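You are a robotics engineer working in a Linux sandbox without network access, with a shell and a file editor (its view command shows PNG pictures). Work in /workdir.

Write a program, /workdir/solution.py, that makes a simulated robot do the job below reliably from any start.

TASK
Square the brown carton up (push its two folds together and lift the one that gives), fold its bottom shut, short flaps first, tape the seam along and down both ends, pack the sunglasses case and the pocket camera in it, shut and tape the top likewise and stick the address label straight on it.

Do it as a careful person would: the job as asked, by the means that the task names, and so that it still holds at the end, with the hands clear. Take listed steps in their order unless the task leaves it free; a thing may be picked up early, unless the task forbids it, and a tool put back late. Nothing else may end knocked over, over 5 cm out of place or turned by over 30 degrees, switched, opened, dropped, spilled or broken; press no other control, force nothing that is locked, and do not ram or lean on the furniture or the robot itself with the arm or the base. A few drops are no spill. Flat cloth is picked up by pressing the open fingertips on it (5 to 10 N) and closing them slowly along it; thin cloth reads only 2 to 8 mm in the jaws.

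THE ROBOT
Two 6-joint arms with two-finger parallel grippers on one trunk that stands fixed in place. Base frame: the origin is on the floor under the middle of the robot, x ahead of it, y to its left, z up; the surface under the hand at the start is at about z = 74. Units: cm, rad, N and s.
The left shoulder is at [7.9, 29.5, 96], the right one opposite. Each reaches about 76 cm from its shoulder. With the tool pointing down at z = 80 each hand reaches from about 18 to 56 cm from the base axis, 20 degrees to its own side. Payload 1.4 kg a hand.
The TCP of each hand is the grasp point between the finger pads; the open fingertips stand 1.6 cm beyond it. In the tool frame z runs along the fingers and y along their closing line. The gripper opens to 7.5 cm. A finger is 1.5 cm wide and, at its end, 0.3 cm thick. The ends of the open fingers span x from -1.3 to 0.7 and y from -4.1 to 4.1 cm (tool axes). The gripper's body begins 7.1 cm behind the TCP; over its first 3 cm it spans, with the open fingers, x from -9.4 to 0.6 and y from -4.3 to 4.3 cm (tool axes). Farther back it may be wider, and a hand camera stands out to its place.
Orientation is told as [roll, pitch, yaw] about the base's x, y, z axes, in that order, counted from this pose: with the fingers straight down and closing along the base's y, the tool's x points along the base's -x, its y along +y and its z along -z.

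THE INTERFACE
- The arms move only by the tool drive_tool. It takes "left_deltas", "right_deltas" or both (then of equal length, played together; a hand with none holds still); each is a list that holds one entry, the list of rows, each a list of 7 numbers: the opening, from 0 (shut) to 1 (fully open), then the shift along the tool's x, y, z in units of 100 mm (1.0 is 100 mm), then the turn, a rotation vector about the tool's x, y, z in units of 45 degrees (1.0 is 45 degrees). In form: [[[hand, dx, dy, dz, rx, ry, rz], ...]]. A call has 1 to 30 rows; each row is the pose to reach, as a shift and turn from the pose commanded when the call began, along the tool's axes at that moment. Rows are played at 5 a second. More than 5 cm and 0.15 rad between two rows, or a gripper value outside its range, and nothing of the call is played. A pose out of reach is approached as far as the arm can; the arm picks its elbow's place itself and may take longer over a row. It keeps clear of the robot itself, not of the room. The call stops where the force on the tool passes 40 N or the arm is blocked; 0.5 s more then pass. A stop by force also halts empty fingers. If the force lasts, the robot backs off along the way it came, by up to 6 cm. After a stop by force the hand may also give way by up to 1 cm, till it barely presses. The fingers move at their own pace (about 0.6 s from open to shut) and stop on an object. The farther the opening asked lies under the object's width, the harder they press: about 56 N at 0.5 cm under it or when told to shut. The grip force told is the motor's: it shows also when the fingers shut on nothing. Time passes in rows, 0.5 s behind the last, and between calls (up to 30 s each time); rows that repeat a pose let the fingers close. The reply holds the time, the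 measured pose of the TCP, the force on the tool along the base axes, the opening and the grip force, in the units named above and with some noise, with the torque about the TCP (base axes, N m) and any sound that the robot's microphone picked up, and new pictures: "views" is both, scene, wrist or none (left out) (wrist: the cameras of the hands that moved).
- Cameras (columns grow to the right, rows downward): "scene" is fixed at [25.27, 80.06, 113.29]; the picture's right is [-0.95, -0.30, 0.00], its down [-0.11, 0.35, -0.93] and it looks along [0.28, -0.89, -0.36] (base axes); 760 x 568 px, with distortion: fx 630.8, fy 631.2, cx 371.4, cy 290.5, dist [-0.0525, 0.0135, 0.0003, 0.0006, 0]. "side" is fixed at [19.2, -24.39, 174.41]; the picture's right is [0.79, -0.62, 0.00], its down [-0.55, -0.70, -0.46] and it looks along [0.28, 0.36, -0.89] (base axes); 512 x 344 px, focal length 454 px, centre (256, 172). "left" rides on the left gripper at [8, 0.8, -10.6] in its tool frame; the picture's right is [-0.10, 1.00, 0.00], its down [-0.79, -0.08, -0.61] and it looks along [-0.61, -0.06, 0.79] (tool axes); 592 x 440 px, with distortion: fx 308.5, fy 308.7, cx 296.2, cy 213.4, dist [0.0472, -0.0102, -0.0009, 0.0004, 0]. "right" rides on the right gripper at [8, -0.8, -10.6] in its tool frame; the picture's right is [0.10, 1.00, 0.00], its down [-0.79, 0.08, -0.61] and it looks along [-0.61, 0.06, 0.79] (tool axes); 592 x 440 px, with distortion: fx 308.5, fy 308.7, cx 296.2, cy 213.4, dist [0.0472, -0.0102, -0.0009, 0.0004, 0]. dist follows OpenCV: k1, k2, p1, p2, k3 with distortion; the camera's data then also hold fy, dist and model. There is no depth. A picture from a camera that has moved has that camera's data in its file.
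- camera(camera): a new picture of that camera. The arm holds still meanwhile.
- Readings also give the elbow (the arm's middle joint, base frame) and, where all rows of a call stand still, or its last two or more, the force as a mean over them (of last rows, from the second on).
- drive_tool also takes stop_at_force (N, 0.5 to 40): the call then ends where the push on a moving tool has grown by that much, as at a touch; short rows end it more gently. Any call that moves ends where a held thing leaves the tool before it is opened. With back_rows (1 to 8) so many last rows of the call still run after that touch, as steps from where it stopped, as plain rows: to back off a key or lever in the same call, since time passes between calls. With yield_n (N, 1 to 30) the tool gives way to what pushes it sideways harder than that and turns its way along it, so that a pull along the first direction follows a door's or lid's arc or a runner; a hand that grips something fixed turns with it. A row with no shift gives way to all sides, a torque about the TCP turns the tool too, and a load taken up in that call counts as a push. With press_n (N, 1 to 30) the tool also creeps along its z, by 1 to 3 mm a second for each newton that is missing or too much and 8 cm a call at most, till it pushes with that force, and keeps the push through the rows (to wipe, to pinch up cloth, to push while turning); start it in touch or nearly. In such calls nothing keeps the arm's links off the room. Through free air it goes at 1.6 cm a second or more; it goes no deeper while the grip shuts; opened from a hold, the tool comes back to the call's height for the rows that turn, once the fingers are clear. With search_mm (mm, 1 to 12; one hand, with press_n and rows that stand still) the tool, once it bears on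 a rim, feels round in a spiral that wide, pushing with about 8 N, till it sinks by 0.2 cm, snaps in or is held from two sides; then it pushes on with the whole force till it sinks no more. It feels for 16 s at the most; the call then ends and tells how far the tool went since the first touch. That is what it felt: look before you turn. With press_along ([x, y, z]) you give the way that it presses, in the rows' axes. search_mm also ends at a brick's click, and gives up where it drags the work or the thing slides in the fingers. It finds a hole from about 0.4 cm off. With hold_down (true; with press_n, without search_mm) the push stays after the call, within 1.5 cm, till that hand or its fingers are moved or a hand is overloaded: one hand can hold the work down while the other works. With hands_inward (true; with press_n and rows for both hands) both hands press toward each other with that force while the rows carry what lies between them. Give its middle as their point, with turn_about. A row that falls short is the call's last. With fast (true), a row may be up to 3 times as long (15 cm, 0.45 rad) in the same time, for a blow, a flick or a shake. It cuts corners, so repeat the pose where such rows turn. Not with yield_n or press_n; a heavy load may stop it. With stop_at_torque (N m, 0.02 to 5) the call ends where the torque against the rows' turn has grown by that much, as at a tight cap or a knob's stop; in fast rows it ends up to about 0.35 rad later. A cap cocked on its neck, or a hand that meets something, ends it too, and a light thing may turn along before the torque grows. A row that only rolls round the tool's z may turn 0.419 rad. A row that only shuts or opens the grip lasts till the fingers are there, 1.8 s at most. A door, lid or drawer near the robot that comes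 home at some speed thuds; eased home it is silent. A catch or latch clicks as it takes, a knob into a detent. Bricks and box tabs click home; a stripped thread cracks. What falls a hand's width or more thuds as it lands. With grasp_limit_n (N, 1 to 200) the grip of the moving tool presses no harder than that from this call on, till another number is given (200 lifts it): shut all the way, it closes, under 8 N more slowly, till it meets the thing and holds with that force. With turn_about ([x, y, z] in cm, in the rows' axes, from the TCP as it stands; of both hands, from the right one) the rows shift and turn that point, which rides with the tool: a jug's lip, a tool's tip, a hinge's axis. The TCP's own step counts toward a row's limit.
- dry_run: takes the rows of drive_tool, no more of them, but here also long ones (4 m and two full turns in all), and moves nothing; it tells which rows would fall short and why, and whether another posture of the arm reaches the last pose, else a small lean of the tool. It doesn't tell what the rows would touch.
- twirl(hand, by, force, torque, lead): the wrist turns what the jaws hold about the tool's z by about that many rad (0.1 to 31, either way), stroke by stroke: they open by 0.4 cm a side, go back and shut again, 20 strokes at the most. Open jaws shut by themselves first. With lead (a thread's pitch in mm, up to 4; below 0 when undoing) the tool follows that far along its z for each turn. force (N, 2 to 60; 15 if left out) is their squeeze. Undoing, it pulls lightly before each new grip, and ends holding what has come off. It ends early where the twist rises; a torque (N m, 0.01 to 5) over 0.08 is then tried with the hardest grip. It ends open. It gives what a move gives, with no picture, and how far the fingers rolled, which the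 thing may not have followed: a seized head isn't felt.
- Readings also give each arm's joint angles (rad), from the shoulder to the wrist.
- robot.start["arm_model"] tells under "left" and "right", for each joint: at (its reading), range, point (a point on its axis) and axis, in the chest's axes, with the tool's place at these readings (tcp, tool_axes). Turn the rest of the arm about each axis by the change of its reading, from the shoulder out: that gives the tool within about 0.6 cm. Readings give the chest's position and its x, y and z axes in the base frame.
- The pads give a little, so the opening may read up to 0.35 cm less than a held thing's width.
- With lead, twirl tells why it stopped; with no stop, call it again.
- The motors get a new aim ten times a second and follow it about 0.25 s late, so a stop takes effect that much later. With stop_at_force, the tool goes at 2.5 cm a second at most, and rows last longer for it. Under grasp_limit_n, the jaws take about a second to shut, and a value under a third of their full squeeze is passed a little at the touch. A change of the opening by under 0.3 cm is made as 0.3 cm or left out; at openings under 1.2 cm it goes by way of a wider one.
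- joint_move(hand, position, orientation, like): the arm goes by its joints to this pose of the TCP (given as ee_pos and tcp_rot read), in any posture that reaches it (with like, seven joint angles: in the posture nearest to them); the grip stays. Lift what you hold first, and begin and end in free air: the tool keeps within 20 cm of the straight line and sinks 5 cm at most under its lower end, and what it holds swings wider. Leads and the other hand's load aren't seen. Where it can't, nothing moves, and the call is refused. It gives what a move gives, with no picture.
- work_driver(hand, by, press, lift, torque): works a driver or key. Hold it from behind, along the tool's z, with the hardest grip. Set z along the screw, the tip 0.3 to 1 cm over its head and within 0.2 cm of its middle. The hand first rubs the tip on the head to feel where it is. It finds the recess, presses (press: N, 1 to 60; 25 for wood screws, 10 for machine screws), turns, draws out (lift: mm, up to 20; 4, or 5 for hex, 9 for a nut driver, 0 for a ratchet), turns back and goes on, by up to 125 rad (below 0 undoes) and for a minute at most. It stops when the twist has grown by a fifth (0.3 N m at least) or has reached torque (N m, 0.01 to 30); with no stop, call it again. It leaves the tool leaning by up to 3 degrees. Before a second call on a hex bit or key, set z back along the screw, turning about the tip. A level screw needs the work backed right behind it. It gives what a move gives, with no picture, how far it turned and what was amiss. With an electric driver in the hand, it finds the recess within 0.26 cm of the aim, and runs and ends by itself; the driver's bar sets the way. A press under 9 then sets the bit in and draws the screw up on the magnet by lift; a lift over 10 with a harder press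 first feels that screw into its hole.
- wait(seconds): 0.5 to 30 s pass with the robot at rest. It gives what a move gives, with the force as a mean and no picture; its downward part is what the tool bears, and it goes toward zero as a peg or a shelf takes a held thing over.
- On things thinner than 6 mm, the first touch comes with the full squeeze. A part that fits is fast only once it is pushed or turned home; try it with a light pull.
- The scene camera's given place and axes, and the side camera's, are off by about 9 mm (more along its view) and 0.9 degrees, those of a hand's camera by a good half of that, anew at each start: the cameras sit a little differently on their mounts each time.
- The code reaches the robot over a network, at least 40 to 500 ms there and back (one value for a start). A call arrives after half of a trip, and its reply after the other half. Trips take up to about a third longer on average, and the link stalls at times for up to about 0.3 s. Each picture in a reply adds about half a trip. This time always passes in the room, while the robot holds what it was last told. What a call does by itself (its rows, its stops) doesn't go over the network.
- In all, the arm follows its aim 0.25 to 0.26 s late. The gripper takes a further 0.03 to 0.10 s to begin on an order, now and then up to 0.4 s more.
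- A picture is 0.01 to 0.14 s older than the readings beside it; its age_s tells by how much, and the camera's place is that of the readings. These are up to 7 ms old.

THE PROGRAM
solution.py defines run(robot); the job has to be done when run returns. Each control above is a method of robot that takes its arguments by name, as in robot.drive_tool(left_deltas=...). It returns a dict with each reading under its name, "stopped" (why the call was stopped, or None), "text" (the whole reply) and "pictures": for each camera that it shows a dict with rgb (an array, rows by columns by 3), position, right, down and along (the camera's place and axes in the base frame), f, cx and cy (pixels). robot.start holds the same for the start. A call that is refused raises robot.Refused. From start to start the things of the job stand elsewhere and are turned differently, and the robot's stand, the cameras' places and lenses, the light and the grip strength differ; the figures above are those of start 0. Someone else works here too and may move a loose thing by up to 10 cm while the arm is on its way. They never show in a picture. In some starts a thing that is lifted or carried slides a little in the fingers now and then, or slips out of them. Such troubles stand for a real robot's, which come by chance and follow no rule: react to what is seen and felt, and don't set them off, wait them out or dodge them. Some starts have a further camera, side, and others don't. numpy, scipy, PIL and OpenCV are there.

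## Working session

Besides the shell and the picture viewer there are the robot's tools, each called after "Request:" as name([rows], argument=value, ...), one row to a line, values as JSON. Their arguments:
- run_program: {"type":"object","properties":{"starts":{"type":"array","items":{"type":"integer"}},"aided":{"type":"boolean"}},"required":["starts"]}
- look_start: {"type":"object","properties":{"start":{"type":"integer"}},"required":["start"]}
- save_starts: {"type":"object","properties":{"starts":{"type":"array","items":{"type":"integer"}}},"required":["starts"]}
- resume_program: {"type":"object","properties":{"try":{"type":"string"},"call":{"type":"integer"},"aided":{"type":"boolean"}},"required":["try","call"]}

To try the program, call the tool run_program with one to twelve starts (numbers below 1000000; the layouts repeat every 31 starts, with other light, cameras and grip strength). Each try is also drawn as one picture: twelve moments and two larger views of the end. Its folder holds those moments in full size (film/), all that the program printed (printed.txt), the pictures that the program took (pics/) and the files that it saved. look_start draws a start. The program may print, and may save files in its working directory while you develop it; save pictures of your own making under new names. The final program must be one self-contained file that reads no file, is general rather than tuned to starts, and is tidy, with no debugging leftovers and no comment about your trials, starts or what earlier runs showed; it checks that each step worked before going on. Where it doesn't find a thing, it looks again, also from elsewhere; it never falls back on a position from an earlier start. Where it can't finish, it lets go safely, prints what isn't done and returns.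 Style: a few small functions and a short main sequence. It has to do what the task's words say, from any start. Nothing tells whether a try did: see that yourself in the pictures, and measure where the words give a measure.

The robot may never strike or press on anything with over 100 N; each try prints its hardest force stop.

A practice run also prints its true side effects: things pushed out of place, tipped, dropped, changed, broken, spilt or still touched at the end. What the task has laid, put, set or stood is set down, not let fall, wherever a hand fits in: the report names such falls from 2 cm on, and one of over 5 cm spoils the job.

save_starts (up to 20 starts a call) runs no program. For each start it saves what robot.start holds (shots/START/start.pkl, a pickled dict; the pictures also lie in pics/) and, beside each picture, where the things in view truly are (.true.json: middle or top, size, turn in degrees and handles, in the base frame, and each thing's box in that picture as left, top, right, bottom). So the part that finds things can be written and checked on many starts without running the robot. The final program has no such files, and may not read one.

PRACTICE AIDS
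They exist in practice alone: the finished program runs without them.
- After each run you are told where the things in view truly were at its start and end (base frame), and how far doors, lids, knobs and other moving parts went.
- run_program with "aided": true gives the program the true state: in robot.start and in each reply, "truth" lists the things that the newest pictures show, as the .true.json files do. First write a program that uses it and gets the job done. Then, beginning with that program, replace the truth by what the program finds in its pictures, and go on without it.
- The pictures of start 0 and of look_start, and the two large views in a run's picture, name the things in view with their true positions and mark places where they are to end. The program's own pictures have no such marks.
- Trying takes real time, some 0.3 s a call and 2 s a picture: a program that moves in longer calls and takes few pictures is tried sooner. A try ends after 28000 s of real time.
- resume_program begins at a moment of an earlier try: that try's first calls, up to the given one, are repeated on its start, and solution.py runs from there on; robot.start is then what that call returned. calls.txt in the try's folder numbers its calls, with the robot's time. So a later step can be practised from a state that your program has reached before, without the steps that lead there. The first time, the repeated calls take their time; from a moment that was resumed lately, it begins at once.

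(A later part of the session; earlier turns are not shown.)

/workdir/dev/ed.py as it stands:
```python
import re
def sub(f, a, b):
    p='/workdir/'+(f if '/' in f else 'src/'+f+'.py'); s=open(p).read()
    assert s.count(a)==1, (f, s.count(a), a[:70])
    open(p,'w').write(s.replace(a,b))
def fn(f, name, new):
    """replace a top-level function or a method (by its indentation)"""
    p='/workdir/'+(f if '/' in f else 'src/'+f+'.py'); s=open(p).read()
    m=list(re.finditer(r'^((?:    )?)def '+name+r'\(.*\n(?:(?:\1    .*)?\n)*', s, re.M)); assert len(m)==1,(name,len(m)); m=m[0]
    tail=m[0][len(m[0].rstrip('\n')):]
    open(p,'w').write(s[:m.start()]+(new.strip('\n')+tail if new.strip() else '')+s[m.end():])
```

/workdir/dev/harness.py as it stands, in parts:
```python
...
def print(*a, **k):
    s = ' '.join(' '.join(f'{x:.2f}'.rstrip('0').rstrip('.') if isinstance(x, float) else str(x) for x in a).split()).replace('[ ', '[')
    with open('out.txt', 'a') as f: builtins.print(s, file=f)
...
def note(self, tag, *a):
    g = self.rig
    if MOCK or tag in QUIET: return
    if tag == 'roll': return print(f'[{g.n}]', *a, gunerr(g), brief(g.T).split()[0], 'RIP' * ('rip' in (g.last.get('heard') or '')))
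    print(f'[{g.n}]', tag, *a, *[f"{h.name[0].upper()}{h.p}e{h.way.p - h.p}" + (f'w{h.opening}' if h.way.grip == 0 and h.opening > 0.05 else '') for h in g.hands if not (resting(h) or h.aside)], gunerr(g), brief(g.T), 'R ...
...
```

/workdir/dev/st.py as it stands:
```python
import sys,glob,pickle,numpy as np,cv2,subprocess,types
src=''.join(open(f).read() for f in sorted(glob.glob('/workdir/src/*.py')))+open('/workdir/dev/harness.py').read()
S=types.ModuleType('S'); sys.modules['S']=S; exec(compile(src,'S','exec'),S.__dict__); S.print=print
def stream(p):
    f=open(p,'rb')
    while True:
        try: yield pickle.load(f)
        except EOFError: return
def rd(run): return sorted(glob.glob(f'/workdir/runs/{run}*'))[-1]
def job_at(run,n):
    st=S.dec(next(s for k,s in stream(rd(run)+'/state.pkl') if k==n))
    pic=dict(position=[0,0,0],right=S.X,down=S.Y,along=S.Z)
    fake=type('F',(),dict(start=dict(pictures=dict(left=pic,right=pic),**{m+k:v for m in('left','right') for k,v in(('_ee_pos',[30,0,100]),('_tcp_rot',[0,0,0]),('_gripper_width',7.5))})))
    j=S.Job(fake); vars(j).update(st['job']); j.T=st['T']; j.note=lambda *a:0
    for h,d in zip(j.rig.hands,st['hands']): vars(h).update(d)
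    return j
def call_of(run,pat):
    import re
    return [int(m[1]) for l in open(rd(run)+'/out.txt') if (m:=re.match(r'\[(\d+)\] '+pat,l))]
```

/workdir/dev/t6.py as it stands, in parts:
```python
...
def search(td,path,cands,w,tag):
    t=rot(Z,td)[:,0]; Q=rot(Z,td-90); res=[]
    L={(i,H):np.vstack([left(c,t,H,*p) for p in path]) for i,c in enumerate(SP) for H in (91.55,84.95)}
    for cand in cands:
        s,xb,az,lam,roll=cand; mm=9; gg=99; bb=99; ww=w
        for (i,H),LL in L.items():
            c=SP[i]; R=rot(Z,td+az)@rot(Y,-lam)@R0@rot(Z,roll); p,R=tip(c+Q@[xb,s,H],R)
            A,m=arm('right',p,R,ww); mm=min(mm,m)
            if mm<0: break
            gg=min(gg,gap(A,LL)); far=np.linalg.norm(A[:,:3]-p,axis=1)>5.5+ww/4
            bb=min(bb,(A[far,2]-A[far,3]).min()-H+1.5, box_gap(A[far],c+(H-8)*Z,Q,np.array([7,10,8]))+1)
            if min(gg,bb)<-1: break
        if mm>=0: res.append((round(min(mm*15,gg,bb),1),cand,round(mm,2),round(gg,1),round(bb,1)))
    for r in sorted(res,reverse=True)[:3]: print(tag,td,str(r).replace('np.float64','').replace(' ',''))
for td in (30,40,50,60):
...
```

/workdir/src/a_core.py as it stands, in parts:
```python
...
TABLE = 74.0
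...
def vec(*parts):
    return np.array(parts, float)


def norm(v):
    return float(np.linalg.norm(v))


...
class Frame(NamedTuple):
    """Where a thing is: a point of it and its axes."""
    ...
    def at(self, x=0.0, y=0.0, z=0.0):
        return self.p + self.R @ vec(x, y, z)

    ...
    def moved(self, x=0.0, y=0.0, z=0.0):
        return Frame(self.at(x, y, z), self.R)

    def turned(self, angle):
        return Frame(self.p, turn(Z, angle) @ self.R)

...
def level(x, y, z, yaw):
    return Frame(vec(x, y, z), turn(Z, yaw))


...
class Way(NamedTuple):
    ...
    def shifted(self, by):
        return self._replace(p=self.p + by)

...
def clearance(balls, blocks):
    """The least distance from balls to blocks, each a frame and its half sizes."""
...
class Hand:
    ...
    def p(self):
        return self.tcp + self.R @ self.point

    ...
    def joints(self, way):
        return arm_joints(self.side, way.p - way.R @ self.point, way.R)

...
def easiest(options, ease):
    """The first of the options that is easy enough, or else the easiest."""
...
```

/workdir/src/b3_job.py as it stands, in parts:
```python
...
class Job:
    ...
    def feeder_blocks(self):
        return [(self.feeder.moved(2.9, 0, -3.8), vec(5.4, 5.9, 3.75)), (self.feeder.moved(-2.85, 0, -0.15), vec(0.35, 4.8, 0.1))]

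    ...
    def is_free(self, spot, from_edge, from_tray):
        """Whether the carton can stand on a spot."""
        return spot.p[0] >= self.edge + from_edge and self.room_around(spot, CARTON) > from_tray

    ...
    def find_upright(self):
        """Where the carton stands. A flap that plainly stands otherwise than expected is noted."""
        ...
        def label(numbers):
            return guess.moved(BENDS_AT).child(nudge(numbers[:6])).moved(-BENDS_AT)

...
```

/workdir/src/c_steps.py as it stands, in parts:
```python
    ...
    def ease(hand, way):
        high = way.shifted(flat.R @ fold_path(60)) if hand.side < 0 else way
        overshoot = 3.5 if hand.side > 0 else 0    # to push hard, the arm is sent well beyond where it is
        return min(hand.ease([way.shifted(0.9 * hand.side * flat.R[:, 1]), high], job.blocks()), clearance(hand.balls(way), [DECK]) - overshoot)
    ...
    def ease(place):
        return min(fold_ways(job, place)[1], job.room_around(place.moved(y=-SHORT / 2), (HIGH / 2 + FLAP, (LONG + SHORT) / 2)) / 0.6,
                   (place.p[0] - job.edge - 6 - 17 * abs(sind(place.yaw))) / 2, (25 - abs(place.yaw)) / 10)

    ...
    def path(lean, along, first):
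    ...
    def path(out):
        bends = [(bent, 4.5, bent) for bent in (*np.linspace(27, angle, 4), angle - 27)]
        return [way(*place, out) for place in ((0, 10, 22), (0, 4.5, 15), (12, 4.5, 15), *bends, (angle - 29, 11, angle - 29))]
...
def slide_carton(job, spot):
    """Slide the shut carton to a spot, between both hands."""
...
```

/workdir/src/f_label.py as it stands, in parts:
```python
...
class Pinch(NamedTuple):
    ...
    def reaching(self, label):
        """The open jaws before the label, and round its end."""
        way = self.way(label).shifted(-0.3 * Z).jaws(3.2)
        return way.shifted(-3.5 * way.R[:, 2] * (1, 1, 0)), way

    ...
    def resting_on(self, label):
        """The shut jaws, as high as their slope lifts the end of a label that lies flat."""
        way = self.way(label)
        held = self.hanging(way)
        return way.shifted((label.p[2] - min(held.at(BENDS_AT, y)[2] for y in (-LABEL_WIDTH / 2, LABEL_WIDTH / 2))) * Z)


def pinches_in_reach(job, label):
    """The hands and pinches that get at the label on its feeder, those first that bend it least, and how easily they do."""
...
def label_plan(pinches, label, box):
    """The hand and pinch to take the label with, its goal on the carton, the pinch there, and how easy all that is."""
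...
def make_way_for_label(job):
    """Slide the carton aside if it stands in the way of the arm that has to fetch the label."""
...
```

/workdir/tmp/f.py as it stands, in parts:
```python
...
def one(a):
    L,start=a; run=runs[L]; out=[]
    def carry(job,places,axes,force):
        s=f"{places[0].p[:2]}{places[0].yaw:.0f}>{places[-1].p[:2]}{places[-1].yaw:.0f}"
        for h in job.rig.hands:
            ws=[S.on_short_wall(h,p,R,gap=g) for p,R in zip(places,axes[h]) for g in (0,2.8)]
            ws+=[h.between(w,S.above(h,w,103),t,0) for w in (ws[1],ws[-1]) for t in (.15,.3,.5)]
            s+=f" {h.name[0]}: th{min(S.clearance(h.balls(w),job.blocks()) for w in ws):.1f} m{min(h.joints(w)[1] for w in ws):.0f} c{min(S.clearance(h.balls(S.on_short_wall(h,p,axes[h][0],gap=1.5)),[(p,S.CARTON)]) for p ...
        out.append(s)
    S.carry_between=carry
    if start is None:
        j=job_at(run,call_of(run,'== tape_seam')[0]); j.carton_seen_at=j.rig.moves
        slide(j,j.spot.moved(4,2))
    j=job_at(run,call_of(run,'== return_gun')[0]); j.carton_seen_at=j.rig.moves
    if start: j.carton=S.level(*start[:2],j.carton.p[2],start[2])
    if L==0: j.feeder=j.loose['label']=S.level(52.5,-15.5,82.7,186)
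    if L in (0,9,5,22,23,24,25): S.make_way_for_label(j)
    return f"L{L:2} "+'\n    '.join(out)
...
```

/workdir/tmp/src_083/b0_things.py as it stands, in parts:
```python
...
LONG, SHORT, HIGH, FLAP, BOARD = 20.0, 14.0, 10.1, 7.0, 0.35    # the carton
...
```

View /workdir/runs/096_start248/film.png

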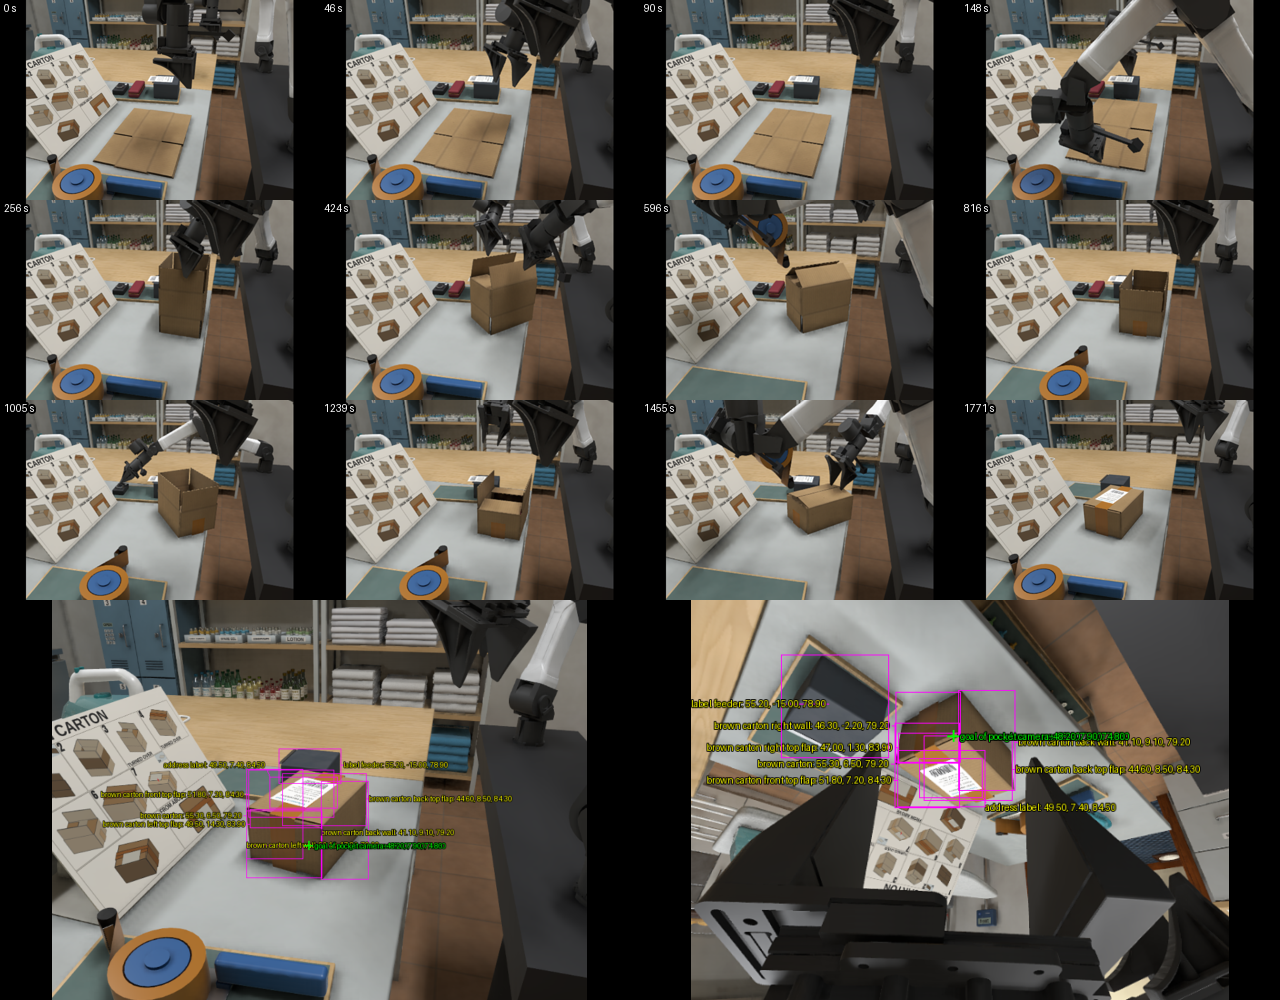

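```bash
cd /workdir; cat > tmp/g.py <<'EOF'
import sys; sys.path.insert(0,'/workdir/dev')
from st import *
import os, itertools
from multiprocessing import Pool
np.set_printoptions(precision=1,suppress=True)
runs={}
for d in sorted(glob.glob('runs/0[789]*')):
    if os.path.exists(d+'/state.pkl') and os.path.exists(d+'/out.txt') and call_of(d[5:],'== return_gun'): runs[int(d.split('start')[1])%31]=d[5:]
def one(L):
    run=runs[L]
    job=job_at(run,call_of(run,'== return_gun')[0]); job.carton_seen_at=job.rig.moves
    if L==0: job.feeder=job.loose['label']=S.level(52.5,-15.5,82.7,186)
    box=job.carton; pinches=S.pinches_in_reach(job,job.feeder)
    out=[f'L{L} box {box.p} {box.yaw:.0f} feeder {job.feeder.p} {job.feeder.yaw:.0f} leaflet {job.leaflet.p} hand {pinches[0][0].name}']
    for angle in (0,20,40):
      for dx in (0,3,6,9):
        row=f'a{angle:2} dx{dx}: '
        for dy in range(0,25,4):
            place=S.Frame(box.p+(dx,dy,0),box.R).turned(angle)
            free=job.is_free(place.moved(z=S.TABLE-place.p[2]),10,2.5) and place.p[0]<job.leaflet.p[0]-18
            e=S.label_plan(pinches,job.feeder,place)[-1]
            room=S.clearance(np.array([[*place.at(0,-S.LONG/2-4,-S.HIGH/2),0]]),job.feeder_blocks())
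            row+=f"{e:5.1f}{' ' if free else 'x'}({room:4.1f}) "
        out.append(row)
    return '\n'.join(out)
if __name__=='__main__': print('\n'.join(Pool(8).map(one,[0,9],1)))
EOF
OMP_NUM_THREADS=1 python3 tmp/g.py; grep -n "def easiest" -A14 src/a_core.py
```

```text
L0 box [38.2  3.6 84.6] -43 feeder [ 52.5 -15.5  82.7] -174 leaflet [67.3 18.6 74. ] hand right
a 0 dx0:  -7.3x(15.6)  -7.3x(17.0)  -7.2x(19.2)  -7.2x(21.9)  -7.9x(25.0) -10.1x(28.2) -12.3x(31.7) 
a 0 dx3:  -7.0x(12.7)  -7.0 (14.4)  -7.0 (16.9)  -7.0 (20.0)  -8.4 (23.3) -10.6x(26.8) -12.8x(30.4) 
a 0 dx6:  -6.8x( 9.9)  -6.8 (12.0)  -6.8 (15.0)  -6.9 (18.3)  -9.0 (21.9) -11.1 (25.6) -13.3x(29.3) 
a 0 dx9:  -6.5x( 7.2)  -6.6 (10.0)  -6.6 (13.4)  -7.6 (17.0)  -9.6 (20.8) -11.7 (24.7) -13.9x(28.5) 
a20 dx0:  -3.1x(11.1)  -4.3x(12.2)  -5.9x(14.4)  -5.9x(17.2)  -6.0x(20.4)  -6.4x(23.9)  -8.7x(27.5) 
a20 dx3:  -3.6x( 8.1)  -4.2 ( 9.6)  -5.5 (12.2)  -5.5 (15.5)  -5.6 (19.0)  -6.8x(22.7)  -9.0x(26.5) 
a20 dx6:  -3.4x( 5.1)  -4.3 ( 7.2)  -5.4 (10.5)  -5.1 (14.1)  -5.2 (17.9)  -7.3x(21.8)  -9.5x(25.7) 
a20 dx9:  -3.5x( 2.3)  -5.2x( 5.6)  -5.2 ( 9.4)  -5.3 (13.4)  -5.6 (17.3)  -7.8 (21.3) -10.0x(25.3) 
a40 dx0:   0.1x( 6.3)  -3.7x( 7.5)  -4.7x(10.2)  -4.9x(13.6)  -5.9x(17.3)  -5.1x(21.1)  -5.1x(24.9) 
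a40 dx3:   0.1x( 3.3)   0.3 ( 5.2)   0.1 ( 8.7)  -4.3 (12.5)  -5.0 (16.4)  -3.8 (20.4)  -3.4x(24.3) 
a40 dx6:   0.5x( 0.3)   0.4 ( 4.1)   0.4 ( 8.1)   0.2 (12.1)  -0.1 (16.0)  -1.5 (20.0)  -1.4x(24.0) 
a40 dx9:   1.2x(-0.2)   0.6 ( 3.8)   0.4 ( 7.8)   0.4 (11.7)   0.3 (15.7)   0.1 (19.7)  -0.1x(23.7) 
L9 box [39.2 -0.7 84.6] -40 feeder [ 46.  -25.   82.7] 173 leaflet [67.3  8.7 74. ] hand right
a 0 dx0:  -1.5x(10.6)   0.2 (13.5)   0.9 (16.8)   1.0 (20.4)   1.0 (24.1)   1.0x(27.9)   1.0x(31.8) 
a 0 dx3:  -2.8x( 8.5)  -1.0 (11.9)   0.6 (15.6)   0.9 (19.4)   1.0 (23.3)   1.0x(27.2)   1.0x(31.1) 
a 0 dx6:  -1.8 ( 7.1)  -0.4 (10.9)   0.7 (14.9)   0.7 (18.8)   1.0 (22.8)   1.0x(26.8)   1.0x(30.8) 
a 0 dx9:  -1.0 ( 6.8)  -0.6 (10.7)   0.4 (14.7)   0.7 (18.7)   0.9 (22.7)   1.0x(26.7)   1.0x(30.7) 
a20 dx0:  -2.2 ( 5.9)  -0.6 ( 9.2)   0.8 (12.9)   0.9 (16.8)   0.8 (20.7)   0.8x(24.6)   0.8x(28.6) 
a20 dx3:  -2.4 ( 4.4)  -0.3 ( 8.3)   0.7 (12.3)   0.7 (16.3)   0.9 (20.3)   0.8x(24.3)   0.8x(28.3) 
a20 dx6:   0.1 ( 4.5)  -0.6 ( 8.5)   0.6 (12.4)   0.7 (16.4)   0.9 (20.4)   1.0x(24.4)   1.0x(28.4) 
a20 dx9:   0.7 ( 4.9)   0.3 ( 8.8)  -0.1 (12.8)   0.2 (16.8)   0.9 (20.7)   1.0x(24.7)   1.0x(28.7) 
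a40 dx0:   1.2 ( 3.5)   1.2 ( 7.5)   1.2 (11.5)   1.2 (15.5)   1.0 (19.5)   0.8x(23.5)   0.7x(27.5) 
a40 dx3:   1.2 ( 3.9)   1.2 ( 7.9)   1.2 (11.8)   1.2 (15.8)   1.0 (19.8)   1.2x(23.7)   1.0x(27.7) 
a40 dx6:   1.2 ( 4.2)   1.2 ( 8.2)   1.2 (12.2)   1.2 (16.2)   1.2 (20.1)   1.2x(24.1)   1.0x(28.1) 
a40 dx9:   1.2 ( 4.6)   1.2 ( 8.6)   1.2 (12.5)   1.2 (16.5)   1.2 (20.5)   1.2x(24.5)   1.2x(28.4) 
432:def easiest(options, ease):
433-    """The first of the options that is easy enough, or else the easiest."""
434-    best, best_ease = None, -np.inf
435-    for option in options:
436-        value = ease(*option)
437-        if value > best_ease:
438-            best, best_ease = option, value
439-        if value >= 1:
440-            break
441-    return best
442-
```

```bash
cd /workdir; cat > tmp/h.py <<'EOF'
import sys; sys.path.insert(0,'/workdir/dev')
from st import *
import os, itertools
from multiprocessing import Pool
np.set_printoptions(precision=1,suppress=True)
runs={}
for d in sorted(glob.glob('runs/0[789]*')):
    if os.path.exists(d+'/state.pkl') and os.path.exists(d+'/out.txt') and call_of(d[5:],'== return_gun'): runs[int(d.split('start')[1])%31]=d[5:]
def one(L):
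    run=runs[L]
    job=job_at(run,call_of(run,'== return_gun')[0]); job.carton_seen_at=job.rig.moves
    if L==0: job.feeder=job.loose['label']=S.level(52.5,-15.5,82.7,186)
    box=job.carton; pinches=S.pinches_in_reach(job,job.feeder)
    out=[f'L{L} {run} box {box.p} {box.yaw:.0f} feeder {job.feeder.p} {job.feeder.yaw:.0f} leaflet {job.leaflet.p} hand {pinches[0][0].name}']
    out+=[f'{h.name} {tuple(p)} {e:.2f}' for h,p,e in pinches]
    for angle in (40,50,60):
      for dx in (6,9):
        for dy in range(4,17,4):
            place=S.Frame(box.p+(dx,dy,0),box.R).turned(angle)
            hand,pinch,goal,lay,e=S.label_plan(pinches,job.feeder,place)
            carton=[(place.moved(z=-S.HIGH/2-0.3),S.CARTON)]
            arm=np.vstack([part(way) for way in pinch.reaching(job.feeder) for part in (hand.balls,hand.forearm)])
            way=lay.resting_on(goal)
            room=S.clearance(np.array([[*place.at(0,-S.LONG/2-4,-S.HIGH/2),0]]),job.feeder_blocks())
            out.append(f'a{angle} dx{dx} dy{dy} room {room:.1f} {hand.name} {tuple(pinch)} {tuple(lay)} e{e:.2f} armclear {S.clearance(arm,carton):.1f} m8 {hand.joints(way.shifted(8*S.Z))[1]:.1f} layease {hand.ease([way],carton):.2f}')
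    return '\n'.join(out)
if __name__=='__main__': print('\n'.join(Pool(8).map(one,[0],1)))
EOF
OMP_NUM_THREADS=1 python3 tmp/h.py | sed 's/np.float64//g'
```

```text
L0 091_start186 box [38.2  3.6 84.6] -43 feeder [ 52.5 -15.5  82.7] -174 leaflet [67.3 18.6 74. ] hand right
right ((-105.0), -90, 15, 16) 1.69
right ((-105.0), -90, 25, 16) 1.27
a40 dx6 dy4 room 4.1 right ((-105.0), -90, 15, 16) ((-105.0), -90, 35, 10) e0.38 armclear 14.9 m8 6.1 layease 0.26
a40 dx6 dy8 room 8.1 right ((-105.0), -90, 15, 16) ((-105.0), -90, 35, 10) e0.38 armclear 18.6 m8 3.5 layease 0.26
a40 dx6 dy12 room 12.1 right ((-105.0), -90, 15, 16) ((-105.0), -90, 35, 10) e0.17 armclear 22.3 m8 1.4 layease 0.14
a40 dx6 dy16 room 16.0 right ((-105.0), -90, 15, 16) ((-105.0), -90, 35, 10) e-0.07 armclear 26.2 m8 -0.5 layease -0.05
a40 dx9 dy4 room 3.8 right ((-105.0), -90, 15, 16) ((-105.0), -90, 25, 10) e0.62 armclear 13.8 m8 5.0 layease 0.50
a40 dx9 dy8 room 7.8 right ((-105.0), -90, 15, 16) ((-105.0), -90, 35, 10) e0.38 armclear 17.7 m8 6.9 layease 0.26
a40 dx9 dy12 room 11.7 right ((-105.0), -90, 15, 16) ((-105.0), -90, 35, 10) e0.38 armclear 21.6 m8 4.5 layease 0.26
a40 dx9 dy16 room 15.7 right ((-105.0), -90, 15, 16) ((-105.0), -90, 35, 10) e0.31 armclear 25.6 m8 2.5 layease 0.25
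a50 dx6 dy4 room 3.9 right ((-105.0), -90, 15, 16) ((-105.0), -90, 25, 10) e1.25 armclear 15.5 m8 14.4 layease 1.00
a50 dx6 dy8 room 7.9 right ((-105.0), -90, 15, 16) ((-105.0), -90, 25, 10) e1.25 armclear 19.3 m8 11.7 layease 1.00
a50 dx6 dy12 room 11.9 right ((-105.0), -90, 15, 16) ((-105.0), -90, 25, 10) e1.19 armclear 23.2 m8 9.5 layease 0.95
a50 dx6 dy16 room 15.8 right ((-105.0), -90, 15, 16) ((-105.0), -90, 15, 10) e1.23 armclear 27.1 m8 9.8 layease 0.98
a50 dx9 dy4 room 3.6 right ((-105.0), -90, 15, 16) ((-105.0), -90, 25, 10) e1.25 armclear 14.8 m8 18.5 layease 1.00
a50 dx9 dy8 room 7.6 right ((-105.0), -90, 15, 16) ((-105.0), -90, 25, 10) e1.25 armclear 18.7 m8 15.5 layease 1.00
a50 dx9 dy12 room 11.6 right ((-105.0), -90, 15, 16) ((-105.0), -90, 25, 10) e1.25 armclear 22.7 m8 13.1 layease 1.00
a50 dx9 dy16 room 15.5 right ((-105.0), -90, 15, 16) ((-105.0), -90, 25, 10) e1.25 armclear 26.7 m8 11.0 layease 1.00
a60 dx6 dy4 room 4.2 right ((-105.0), -90, 15, 16) ((-105.0), -90, 15, 10) e1.05 armclear 16.6 m8 26.6 layease 0.74
a60 dx6 dy8 room 8.1 right ((-105.0), -90, 15, 16) ((-105.0), -90, 25, 10) e1.25 armclear 20.4 m8 25.3 layease 0.88
a60 dx6 dy12 room 12.1 right ((-105.0), -90, 15, 16) ((-105.0), -90, 25, 10) e1.25 armclear 24.2 m8 23.3 layease 1.00
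a60 dx6 dy16 room 16.1 right ((-105.0), -90, 15, 16) ((-105.0), -90, 25, 10) e1.25 armclear 28.1 m8 21.0 layease 1.00
a60 dx9 dy4 room 3.8 right ((-105.0), -90, 15, 16) ((-105.0), -90, 15, 10) e1.25 armclear 15.7 m8 27.1 layease 0.92
a60 dx9 dy8 room 7.8 right ((-105.0), -90, 15, 16) ((-105.0), -90, 25, 10) e1.25 armclear 19.5 m8 26.3 layease 1.00
a60 dx9 dy12 room 11.8 right ((-105.0), -90, 15, 16) ((-105.0), -90, 25, 10) e1.25 armclear 23.4 m8 27.0 layease 1.00
a60 dx9 dy16 room 15.8 right ((-105.0), -90, 15, 16) ((-105.0), -90, 25, 10) e1.25 armclear 27.2 m8 24.5 layease 1.00
```

```bash
cd /workdir; cat src/a_core.py
```

```text
"""Make up the brown carton, pack it, tape it shut and label it.

Units are cm, degrees and N, in the robot's base frame.
"""
import contextlib
import functools
import itertools
import re
from typing import NamedTuple

import cv2
import numpy as np
from scipy.ndimage import map_coordinates
from scipy.spatial.transform import Rotation

X, Y, Z = np.eye(3)
ZERO = np.zeros(3)
TABLE = 74.0


class Trouble(Exception):
    """A step did not work."""


def expect(condition, complaint):
    if not condition and not MOCK:
        raise Trouble(complaint)


# ---------------------------------------------------------------- geometry

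def vec(*parts):
    return np.array(parts, float)


def norm(v):
    return float(np.linalg.norm(v))


def unit(v):
    return np.asarray(v, float) / norm(v)


def cosd(angle):
    return np.cos(np.radians(angle))


def sind(angle):
    return np.sin(np.radians(angle))


def wrap(angle, period=360):
    return (angle + period / 2) % period - period / 2


def heading(v):
    return float(np.degrees(np.arctan2(v[1], v[0])))


def turn(axis, angle):
    x, y, z = axis
    K = np.array([[0, -z, y], [z, 0, -x], [-y, x, 0]])
    return np.eye(3) + sind(angle) * K + (1 - cosd(angle)) * K @ K


def rotvec(R):
    return Rotation.from_matrix(R).as_rotvec()


def matrix(rotation_vector):
    return Rotation.from_rotvec(rotation_vector).as_matrix()


class Frame(NamedTuple):
    """Where a thing is: a point of it and its axes."""
    p: np.ndarray
    R: np.ndarray

    def at(self, x=0.0, y=0.0, z=0.0):
        return self.p + self.R @ vec(x, y, z)

    def local(self, points):
        return (points - self.p) @ self.R

    def moved(self, x=0.0, y=0.0, z=0.0):
        return Frame(self.at(x, y, z), self.R)

    def turned(self, angle):
        return Frame(self.p, turn(Z, angle) @ self.R)

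    def child(self, inner):
        """A frame that is given in this one's axes."""
        return Frame(self.at(*inner.p), self.R @ inner.R)

    def inverse(self):
        return Frame(-self.p @ self.R, self.R.T)

    def near(self, other, distance, angle):
        return norm((self.p - other.p)[:2]) < distance and abs(wrap(self.yaw - other.yaw)) < angle

    @property
    def yaw(self):
        return heading(self.R[:, 0])


def level(x, y, z, yaw):
    return Frame(vec(x, y, z), turn(Z, yaw))


def nudge(numbers):
    """A frame from a shift and a rotation vector."""
    return Frame(numbers[:3], matrix(np.radians(numbers[3:])))


def camera_frame(picture):
    return Frame(vec(*picture["position"]), matrix(rotvec(np.column_stack([picture[axis] for axis in ("right", "down", "along")]))))


# ---------------------------------------------------------------- the arms

DOWN = np.diag([-1.0, 1.0, -1.0])
FINGERTIP, WRIST = vec(0, 0, 1.6), vec(-4.4, 0, -16.6)
UPPER_ARM, FOREARM, WRIST_LINK = 26.4, 25.23, 7.4
JOINT_LOW, JOINT_HIGH = vec(-140, -88, -20, -74.2, -88, -118), vec(140, 118, 161, 101.8, 88, 118)
JOINT_STIFFNESS = vec(140, 140, 140, 17.5, 17.5, 17.5)    # N cm per degree
ERROR_SPREAD = vec(0.6, 0.4, 0.5, 2, 1.2, 3, *[0.6] * 3, *[0.35] * 6)    # joint offsets, the arm's shift, the camera's shift and turn
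WIDE, FULL_GRIP = 7.5, 200
DECK = (level(0, 0, 77, 0), vec(16.5, 60, 10))    # what the arms stand on
TABLE_TOP = (level(60, 0, TABLE - 5, 0), vec(45, 80, 5))
SHOULDERS = [(level(6, y, 100, 0), vec(6, 6, 14)) for y in (-30, 30)]


class Way(NamedTuple):
    """A pose for a hand's working point, with the jaws' opening and the force to push with."""
    p: np.ndarray
    R: np.ndarray
    grip: float = None
    push: np.ndarray = ZERO

    def shifted(self, by):
        return self._replace(p=self.p + by)

    def jaws(self, grip):
        return self._replace(grip=grip)

    def pushing(self, push):
        return self._replace(push=push)


def tool(azimuth, lean, roll=0.0):
    """Tool axes with the fingers leaning from straight down to point toward an azimuth."""
    return turn(Z, azimuth) @ turn(Y, -lean) @ turn(Z, roll) @ DOWN


def shoulder(side):
    return vec(6, 30 * side, 96)


def arm_joints(side, tcp, R):
    """Joint angles for a pose, and by about how many degrees it lies within the arm's range."""
    wrist = tcp + R @ WRIST - shoulder(side)
    swing = heading(wrist)
    M = turn(Z, -swing) @ R @ DOWN
    pitch, roll = heading((M[2, 2], M[0, 2])), heading((M[1, 1], M[1, 0]))
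    lean = -np.degrees(np.arcsin(np.clip(M[1, 2], -1, 1)))
    out, up = norm(wrist[:2]) - 2 + WRIST_LINK * sind(pitch), wrist[2] + WRIST_LINK * cosd(pitch)
    span = np.hypot(out, up)
    elbow = np.degrees(np.arccos(np.clip((span ** 2 - UPPER_ARM ** 2 - FOREARM ** 2) / (2 * UPPER_ARM * FOREARM), -1, 1)))
    lift = heading((up, out)) - heading((UPPER_ARM + FOREARM * cosd(elbow), FOREARM * sind(elbow)))
    q = vec(swing, lift, elbow, pitch + 180 - lift - elbow, lean, roll)
    return q, min((q - JOINT_LOW).min(), (JOINT_HIGH - q).min(), 4 * (UPPER_ARM + FOREARM - span))


def arm_chain(side, q):
    """The pose for joint angles, with a point on each joint's axis and the axes."""
    A = turn(Z, q[0])
    points = [shoulder(side), shoulder(side) + 2 * A[:, 0]]
    for length, slope in zip((UPPER_ARM, FOREARM, WRIST_LINK), np.cumsum(q[1:4])):
        points.append(points[-1] + length * A @ turn(Y, slope)[:, 2])
    B = A @ turn(Y, q[1:4].sum() - 180)
    C = B @ turn(X, q[4])
    R = C @ turn(Z, q[5]) @ DOWN
    axes = [Z, A[:, 1], A[:, 1], A[:, 1], B[:, 0], C[:, 2]]
    return points[-1] - R @ WRIST, R, np.array(points + points[-1:]), np.array(axes)


def beads(start, end, radius, count):
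    return np.column_stack([np.linspace(start, end, count), np.full(count, radius)])


def hand_beads(side, opening):
    """Balls (x, y, z, radius in tool axes) that fill the gripper, its camera and the wrist."""
    parts = [beads((-4.4, 0, -10), (-4.4, 0, -19), 3.0, 4), beads((1, 0, -10), (8, 0, -11), 1.0, 4),
             [(8.4, 0.8 * side, -11.2, 1.8)], beads((-8, 0, -7.2), (-0.8, 0, -7.2), 1.4, 4)]
    for s in (-1, 1):
        plate, finger = s * max(3.1, opening / 2 + 1.3), s * (opening / 2 + 0.2)
        parts += [beads((-8, plate, -7.2), (-0.8, plate, -7.2), 1.4, 4),
                  beads((-0.3, finger, 0), (-0.5, finger + 0.5 * s, -5), 0.6, 4), [(0, finger, 1.3, 0.2)],
                  beads((-1.9, finger, 0), (-8.4, finger + 0.5 * s, -5.5), 0.6, 6)]
    return np.vstack(parts)


def clearance(balls, blocks):
    """The least distance from balls to blocks, each a frame and its half sizes."""
    least = np.inf
    for frame, half in blocks:
        d = np.abs(frame.local(balls[:, :3])) - half
        least = min(least, (np.linalg.norm(d.clip(0), axis=1) + d.max(1).clip(None, 0) - balls[:, 3]).min())
    return least


def gap_between(balls, others):
    return (np.linalg.norm(balls[:, None, :3] - others[:, :3], axis=2) - balls[:, 3:] - others[:, 3]).min()


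class Hand:
    """One arm: what it reads, what it was last told, and the point of it that does the work."""

    def __init__(self, rig, name, side):
        self.rig, self.name, self.side = rig, name, side
        self.point, self.load, self.load_at = FINGERTIP, 0.0, ZERO
        self.way, self.aside = Way(ZERO, DOWN, WIDE), False
        self.errors = np.zeros(len(ERROR_SPREAD))
        self.felt = ZERO    # how much higher the fingers are than the camera tells, as felt on the table
        self.grey = None    # the table as the hand's camera shows it
        self.read(rig.robot.start)
        self.mount = self.reading.inverse().child(camera_frame(rig.robot.start["pictures"][name]))
        self.resync()

    @property
    def other(self):
        return self.rig.hands[self.side > 0]

    def read(self, reply):
        self.reading = Frame(vec(*reply[self.name + "_ee_pos"]), Rotation.from_euler("xyz", reply[self.name + "_tcp_rot"]).as_matrix() @ DOWN)
        self.tcp, self.R = self.bent(self.reading, self.errors[:6], self.errors[6:9] + self.felt)
        self.opening = reply[self.name + "_gripper_width"]

    def bent(self, pose, angles, shift):
        """A pose of the tool after each joint has turned a little and the whole arm has shifted."""
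        q = arm_joints(self.side, *pose)[0]
        (p0, R0), (p1, R1) = arm_chain(self.side, q)[:2], arm_chain(self.side, q + angles)[:2]
        return Frame(pose.p + p1 - p0 + shift, R1 @ R0.T @ pose.R)

    def camera(self, reading, errors):
        """Where the hand's camera truly is at a reading of the tool."""
        return self.bent(reading, errors[:6], errors[6:9]).child(self.mount).child(nudge(errors[9:]))

    def look(self):
        return View(self, self.rig.call("camera", camera=self.name)["pictures"][self.name])

    @property
    def p(self):
        return self.tcp + self.R @ self.point

    def resync(self):
        """After a stop the robot counts from where the hand is."""
        self.sent, self.bias = self.reading, ZERO
        self.way = Way(self.p, self.R, self.way.grip)

    def touches_at(self, height):
        """Take note that the hand, which rests on something, is truly at this height."""
        higher = (height - self.p[2]) * Z
        self.felt, self.tcp, self.way = self.felt + higher, self.tcp + higher, self.way.shifted(higher)

    def work_with(self, point=FINGERTIP, load=0.0, load_at=ZERO):
        """From now on ways are for this point (tool axes), and the arm bears this load."""
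        self.way = self.way.shifted(self.way.R @ (point - self.point))
        self.point, self.load, self.load_at = point, load, load_at

    def joints(self, way):
        return arm_joints(self.side, way.p - way.R @ self.point, way.R)

    def balls(self, way):
        """Balls that fill the hand at a way, and the wrist's motor that stands out behind it."""
        balls = hand_beads(self.side, way.grip or 0.0)
        _, _, points, axes = arm_chain(self.side, self.joints(way)[0])
        return np.vstack([np.column_stack([(balls[:, :3] - self.point) @ way.R.T + way.p, balls[:, 3]]),
                          beads(points[4] + 3 * axes[4], points[4] + 7.6 * axes[4], 2.9, 3)])

    def forearm(self, way):
        points = arm_chain(self.side, self.joints(way)[0])[2]
        return np.vstack([beads(points[2], points[3], 3.5, 8), beads(points[3], points[4], 3.5, 3)])

    def ease(self, ways, blocks=()):
        """1 if the ways are well in reach and clear of the blocks, under 0 if they are not at all."""
        return min(1.0, *(min(self.joints(w)[1] / 10, clearance(self.balls(w), [DECK, *blocks])) for w in ways))

    def command(self, way):
        """The pose to ask for, so that the soft joints come to rest at the way and push as it says."""
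        tcp, R, points, axes = arm_chain(self.side, self.joints(way)[0])
        torque = np.cross(axes, tcp + R @ self.point - points) @ way.push
        torque += np.cross(axes, tcp + R @ self.load_at - points) @ Z * self.load
        return self.bent(Frame(way.p - way.R @ self.point, way.R), torque / JOINT_STIFFNESS - self.errors[:6], self.bias - self.errors[6:9] - self.felt)

    def between(self, a, b, share, by_joints):
        if by_joints:
            tcp, R = arm_chain(self.side, (1 - share) * self.joints(a)[0] + share * self.joints(b)[0])[:2]
            return Way(tcp + R @ self.point, R, b.grip)
        R = a.R @ matrix(share * rotvec(a.R.T @ b.R))
        return Way(a.p + share * (b.p - a.p), R, b.grip, a.push + share * (b.push - a.push))

    def rows_needed(self, a, b, step, by_joints):
        poses = [self.command(self.between(a, b, share, by_joints)) for share in np.linspace(0, 1, 5)]
        rates = [max(norm(p - p0) / step, norm(rotvec(R0.T @ R)) / 0.13) for (p0, R0), (p, R) in zip(poses, poses[1:])]
        return max(1, int(np.ceil(4 * max(rates))))

    def send(self, poses):
        """The poses as rows, which count from the pose that was sent last."""
        (p0, R0), self.sent = self.sent, poses[-1][:2]
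        return [[[float(grip / WIDE), *(R0.T @ (p - p0) / 10).tolist(), *(rotvec(R0.T @ R) * 4 / np.pi).tolist()] for p, R, grip in poses]]

    def miss(self, firmly=False):
        """By how much the hand is off its way. Unless firmly, the direction it pushes in is left out."""
        miss = self.way.p - self.p
        return miss if firmly or not self.way.push.any() else miss - miss @ unit(self.way.push) * unit(self.way.push)

    def move(self, *ways, **options):
        return self.rig.move({self: list(ways)}, **options)

    def settle(self, way, **options):
        return self.rig.settle({self: way}, **options)

    def set_jaws(self, grip, **options):
        return self.move(self.way.jaws(grip), hold=2, **options)

    def holds(self, width, within):
        """Whether the jaws come to rest on something of this width."""
        before = np.inf
        while self.opening < before - 0.05:
            before = self.opening
            self.rig.call("wait", seconds=0.5)
        return abs(self.opening - width) < within

    def back_off(self, by):
        """Stop pushing, without dragging along what the hand touches, and move away."""
        self.bias, here = ZERO, Way(self.p, self.way.R)
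        self.move(here, here, here.shifted(by), step=2)


class Rig:
    """Both arms, moved along ways."""

    def __init__(self, robot):
        self.robot, self.heard, self.moves = robot, "", 0
        self.left, self.right = self.hands = Hand(self, "left", 1), Hand(self, "right", -1)

    def call(self, name, **arguments):
        try:
            reply = getattr(self.robot, name)(**arguments)
        except self.robot.Refused as refusal:
            raise Trouble(str(refusal)) from refusal
        self.heard += f" {reply.get('heard') or ''}"
        if "left_ee_pos" in reply:
            for hand in self.hands:
                hand.read(reply)
        return reply

    def has_heard(self, sound):
        """Whether there was such a sound since this was last asked."""
        heard, self.heard = self.heard, ""
        return sound in heard

    def move(self, plans, step=3.5, hold=0, steer=0.0, firmly=False, by_joints=False, **options):
        """Play each hand's ways together. With steer, that share of the miss is made up for from then on."""
        plans = {hand: [ways] if isinstance(ways, Way) else ways for hand, ways in plans.items()}
        rows = {hand: [] for hand in plans}
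        for k in range(max(map(len, plans.values()))):
            goals = {hand: ways[min(k, len(ways) - 1)] for hand, ways in plans.items()}
            goals = {hand: way.jaws(hand.way.grip) if way.grip is None else way for hand, way in goals.items()}
            count = max(hand.rows_needed(hand.way, goal, step, by_joints) for hand, goal in goals.items())
            for hand, goal in goals.items():
                rows[hand] += [hand.between(hand.way, goal, (i + 1) / count, by_joints) for i in range(count)]
                hand.way = goal
        went = self.play({hand: ways + ways[-1:] * hold for hand, ways in rows.items()}, options)
        for hand in plans:
            hand.bias = np.clip(hand.bias + steer * hand.miss(firmly), -3, 3)
        return went

    def play(self, rows, options):
        """Tells whether all rows were in reach."""
        rows = {hand: self.within_limits(hand, ways) for hand, ways in rows.items()}
        length, self.moves = max(map(len, rows.values())), self.moves + 1
        for first in range(0, length, 30):
            parts = {hand: (poses + poses[-1:] * length)[first:min(first + 30, length)] for hand, poses in rows.items()}
            reply = self.call("drive_tool", **{hand.name + "_deltas": hand.send(part) for hand, part in parts.items()}, **options)
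            fell_short = re.search(r"out of reach.*?row (\d+)", reply["text"])
            for hand, part in parts.items():
                if reply["stopped"] or fell_short:
                    hand.resync()
                if fell_short and not reply["stopped"]:
                    hand.sent = part[int(fell_short[1]) - 1][:2]
            expect(not reply["stopped"], reply["stopped"])
            if fell_short:
                return False
        return True

    @staticmethod
    def within_limits(hand, ways):
        """The poses to send for these ways, with more put in where a step would be too long."""
        poses, (p0, R0) = [], hand.sent
        for way in ways:
            p, R = hand.command(way)
            swing = rotvec(R0.T @ R)
            count = int(max(norm(p - p0) / 4.8, norm(swing) / 0.145)) + 1
            poses += [(p0 + (p - p0) * i / count, R0 @ matrix(swing * i / count), way.grip) for i in range(1, count + 1)]
            p0, R0 = p, R
        return poses

    def settle(self, goals, within=0.2, tries=3, firmly=False, **options):
        """Go to the ways and correct until the readings agree with them."""
        for _ in range(tries):
            if not self.move(goals, hold=1, steer=0.8, firmly=firmly, **options):
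                return False
            if all(norm(hand.miss(firmly)) < within for hand in goals):
                break
        return True

    def travel(self, plans, must_arrive=True):
        """A long way through free air."""
        if all(norm(way.p - hand.way.p) + norm(way.R - hand.way.R) < 0.01 and way.grip == hand.way.grip for hand, way in plans.items()):
            return
        for hand in plans:
            hand.bias = ZERO
        expect(self.move(plans, by_joints=True) or not must_arrive, "an arm fell short of its way")
        for hand in plans:
            if not hand.load and (norm(hand.miss()) > 1 or norm(rotvec(hand.R.T @ hand.way.R)) > 0.05):
                self.call("wait", seconds=1)
                hand.resync()


def easiest(options, ease):
    """The first of the options that is easy enough, or else the easiest."""
    best, best_ease = None, -np.inf
    for option in options:
        value = ease(*option)
        if value > best_ease:
            best, best_ease = option, value
        if value >= 1:
            break
    return best
```

```bash
cd /workdir; python3 - <<'EOF'
import sys; sys.path.insert(0,'dev')
from ed import *
fn('f_label','make_way_for_label','''def make_way_for_label(job):
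    """Slide the carton aside if it stands in the way of the arm that has to fetch the label."""
    box, pinches = job.find_upright(), pinches_in_reach(job, job.feeder)

    def ease(place):
        if place is box:
            return label_plan(pinches, job.feeder, box)[-1] / 0.6
        if not (job.is_free(place.moved(z=TABLE - place.p[2]), 10, 2.5) and place.p[0] < job.leaflet.p[0] - 18):
            return -100
        sliding_hand = np.array([[*place.at(0, -LONG / 2 - 4, -HIGH / 2), 4]])
        return min(label_plan(pinches, job.feeder, place)[-1], clearance(sliding_hand, job.feeder_blocks()) / 3.5)
    shifts = sorted(itertools.product((0, 3, 6, 9), range(0, 25, 4), (0, 20, 40, 55)), key=lambda shift: norm(vec(*shift) / (1, 1, 4)))
    place, = easiest([(box,)] + [(Frame(box.p + (dx, dy, 0), box.R).turned(angle),) for dx, dy, angle in shifts[1:]], ease)
    job.note("way", place.p - box.p, place.yaw, ease(place))
    if place is not box:
        slide_carton(job, place)
''')
EOF
sed -i 's/    if L in (0,9,5,22,23,24,25): S.make_way_for_label(j)/    S.make_way_for_label(j); h,p,g,l,e=S.label_plan(S.pinches_in_reach(j,j.feeder),j.feeder,j.carton); out.append(f"plan {h.name} {S.vec(*p)} {S.vec(*l)} {e:.1f}")/' tmp/f.py
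time OMP_NUM_THREADS=1 python3 tmp/f.py 2>&1 | grep -v -E '^L ?[0-9]+ \[.*\]0 l:' 
```

```text
    [38.2  3.6]-43>[41.2 11.6]12 l: th8.3 m45 c1.2 [ 0.3 -0.5 -0.8]-1.0 r: th1.9 m17 c1.2 [ 0.4  0.2 -0.9]-0.5
    plan right [-105.  -90.   15.   16.] [-105.  -90.   25.   20.] 1.0
    plan right [ 0. 90. 15.  8.] [ 0. 90. 25.  0.] 1.4
    plan right [  0. -90.  15.   8.] [  0. -90.  25.   0.] 1.0
    plan right [ 0. 90. 15.  0.] [ 0. 90. 25.  0.] 1.1
    plan right [  0. -90.  15.   0.] [  0. -90.  25.   0.] 1.2
    [38.   1.8]-39>[41.   9.8]-39 l: th5.1 m40 c1.1 [ 0.3 -0.5 -0.8]-0.8 r: th3.8 m16 c1.3 [ 0.3  0.5 -0.8]0.9
    plan left [67.5 90.  25.  16. ] [67.5 90.  25.   0. ] 1.3
    plan right [  0. -90.  25.   0.] [  0. -90.  25.   0.] 1.4
    plan right [ 0. 90. 15.  0.] [ 0. 90. 25.  0.] 1.4
    plan right [ 0. 90. 15.  0.] [ 0. 90. 25.  0.] 1.4
    [39.2 -0.7]-40>[42.2  3.3]0 l: th8.0 m42 c1.2 [ 0.3 -0.5 -0.8]-1.0 r: th3.0 m31 c1.1 [ 0.4  0.2 -0.9]-0.8
    plan right [-97.5 -90.   15.   16. ] [-97.5 -90.   25.   10. ] 1.2
    plan right [22.5 90.  15.   8. ] [22.5 90.  25.   0. ] 1.2
    plan right [ 0. 90. 15.  0.] [ 0. 90. 25.  0.] 1.4
    plan right [  0. -90.  15.   0.] [  0. -90.  25.   0.] 1.4
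    plan right [  0. -90.  15.   0.] [  0. -90.  25.   0.] 1.1
    plan right [ 0. 90. 15.  0.] [ 0. 90. 25.  0.] 1.4
    plan right [ -7.5 -90.   15.    0. ] [ -7.5 -90.   25.    0. ] 1.4
    plan right [  0. -90.  15.   0.] [  0. -90.  25.   0.] 1.4
    plan right [-22.5 -90.   15.    0. ] [-22.5 -90.   25.    0. ] 1.4
    plan right [ 0. 90. 15.  8.] [ 0. 90. 25.  0.] 1.2
    plan right [-15.  90.  15.   0.] [-15.  90.  25.   0.] 1.4
    plan right [  0. -90.  15.   0.] [  0. -90.  25.   0.] 1.4
    [37.8 -0.9]-40>[37.8  3.1]-40 l: th6.9 m46 c1.1 [ 0.3 -0.5 -0.8]-0.8 r: th6.7 m12 c1.2 [ 0.2  0.4 -0.9]0.9
    plan left [52.5 90.  15.  16. ] [52.5 90.  25.   0. ] 1.2
    [40.   1.7]-40>[40.  13.7]-40 l: th10.6 m40 c1.1 [ 0.3 -0.5 -0.8]-0.8 r: th3.8 m24 c1.2 [ 0.3  0.5 -0.8]0.5
    plan left [67.5 90.  15.   8. ] [67.5 90.  25.   0. ] 1.4
    [38.6 -0.7]-39>[38.6  3.3]-39 l: th6.2 m44 c1.1 [ 0.3 -0.5 -0.8]-0.8 r: th3.6 m18 c1.1 [ 0.3  0.5 -0.8]0.5
    plan left [67.5 90.  25.  16. ] [67.5 90.  25.   0. ] 1.0
    [39. -0.]-38>[39.  4.]-38 l: th5.1 m45 c1.1 [ 0.3 -0.5 -0.8]-0.8 r: th3.6 m20 c1.1 [ 0.3  0.5 -0.8]0.5
    plan left [90. 90. 15. 16.] [90. 90. 25. 20.] 1.0
    plan right [15. 90. 15.  0.] [15. 90. 25.  0.] 1.4
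L 0 [39.  8.]-42>[39. 12.]13 l: th7.8 m42 c1.2 [ 0.3 -0.5 -0.8]-1.0 r: th2.4 m13 c1.2 [ 0.4  0.2 -0.9]-0.5
    plan right [-105.  -90.   15.   16.] [-105.  -90.   25.   20.] 1.0
L 0 [38. 10.]-46>[41. 14.]9 l: th8.1 m41 c1.2 [ 0.3 -0.5 -0.8]-1.0 r: th3.6 m22 c0.9 [ 0.4  0.7 -0.6]-0.3
    plan right [-105.  -90.   15.   16.] [-105.  -90.   25.   20.] 1.0
L 0 [40. 12.]-40>[49. 12.]-0 l: th6.5 m40 c1.2 [ 0.3 -0.5 -0.8]-1.0 r: th3.7 m35 c1.1 [ 0.4  0.2 -0.9]-0.8
    plan right [-105.  -90.   15.   16.] [-105.  -90.   25.   10.] 1.1
L 9 [39. -1.]-42>[39. 11.]-42 l: th7.7 m41 c1.1 [ 0.3 -0.5 -0.8]-0.8 r: th2.4 m25 c1.2 [ 0.3  0.5 -0.8]-0.9
    plan left [105.  90.  15.  16.] [105.  90.  15.  20.] 1.0
real	0m32.460s
user	1m2.243s
sys	0m0.142s
```

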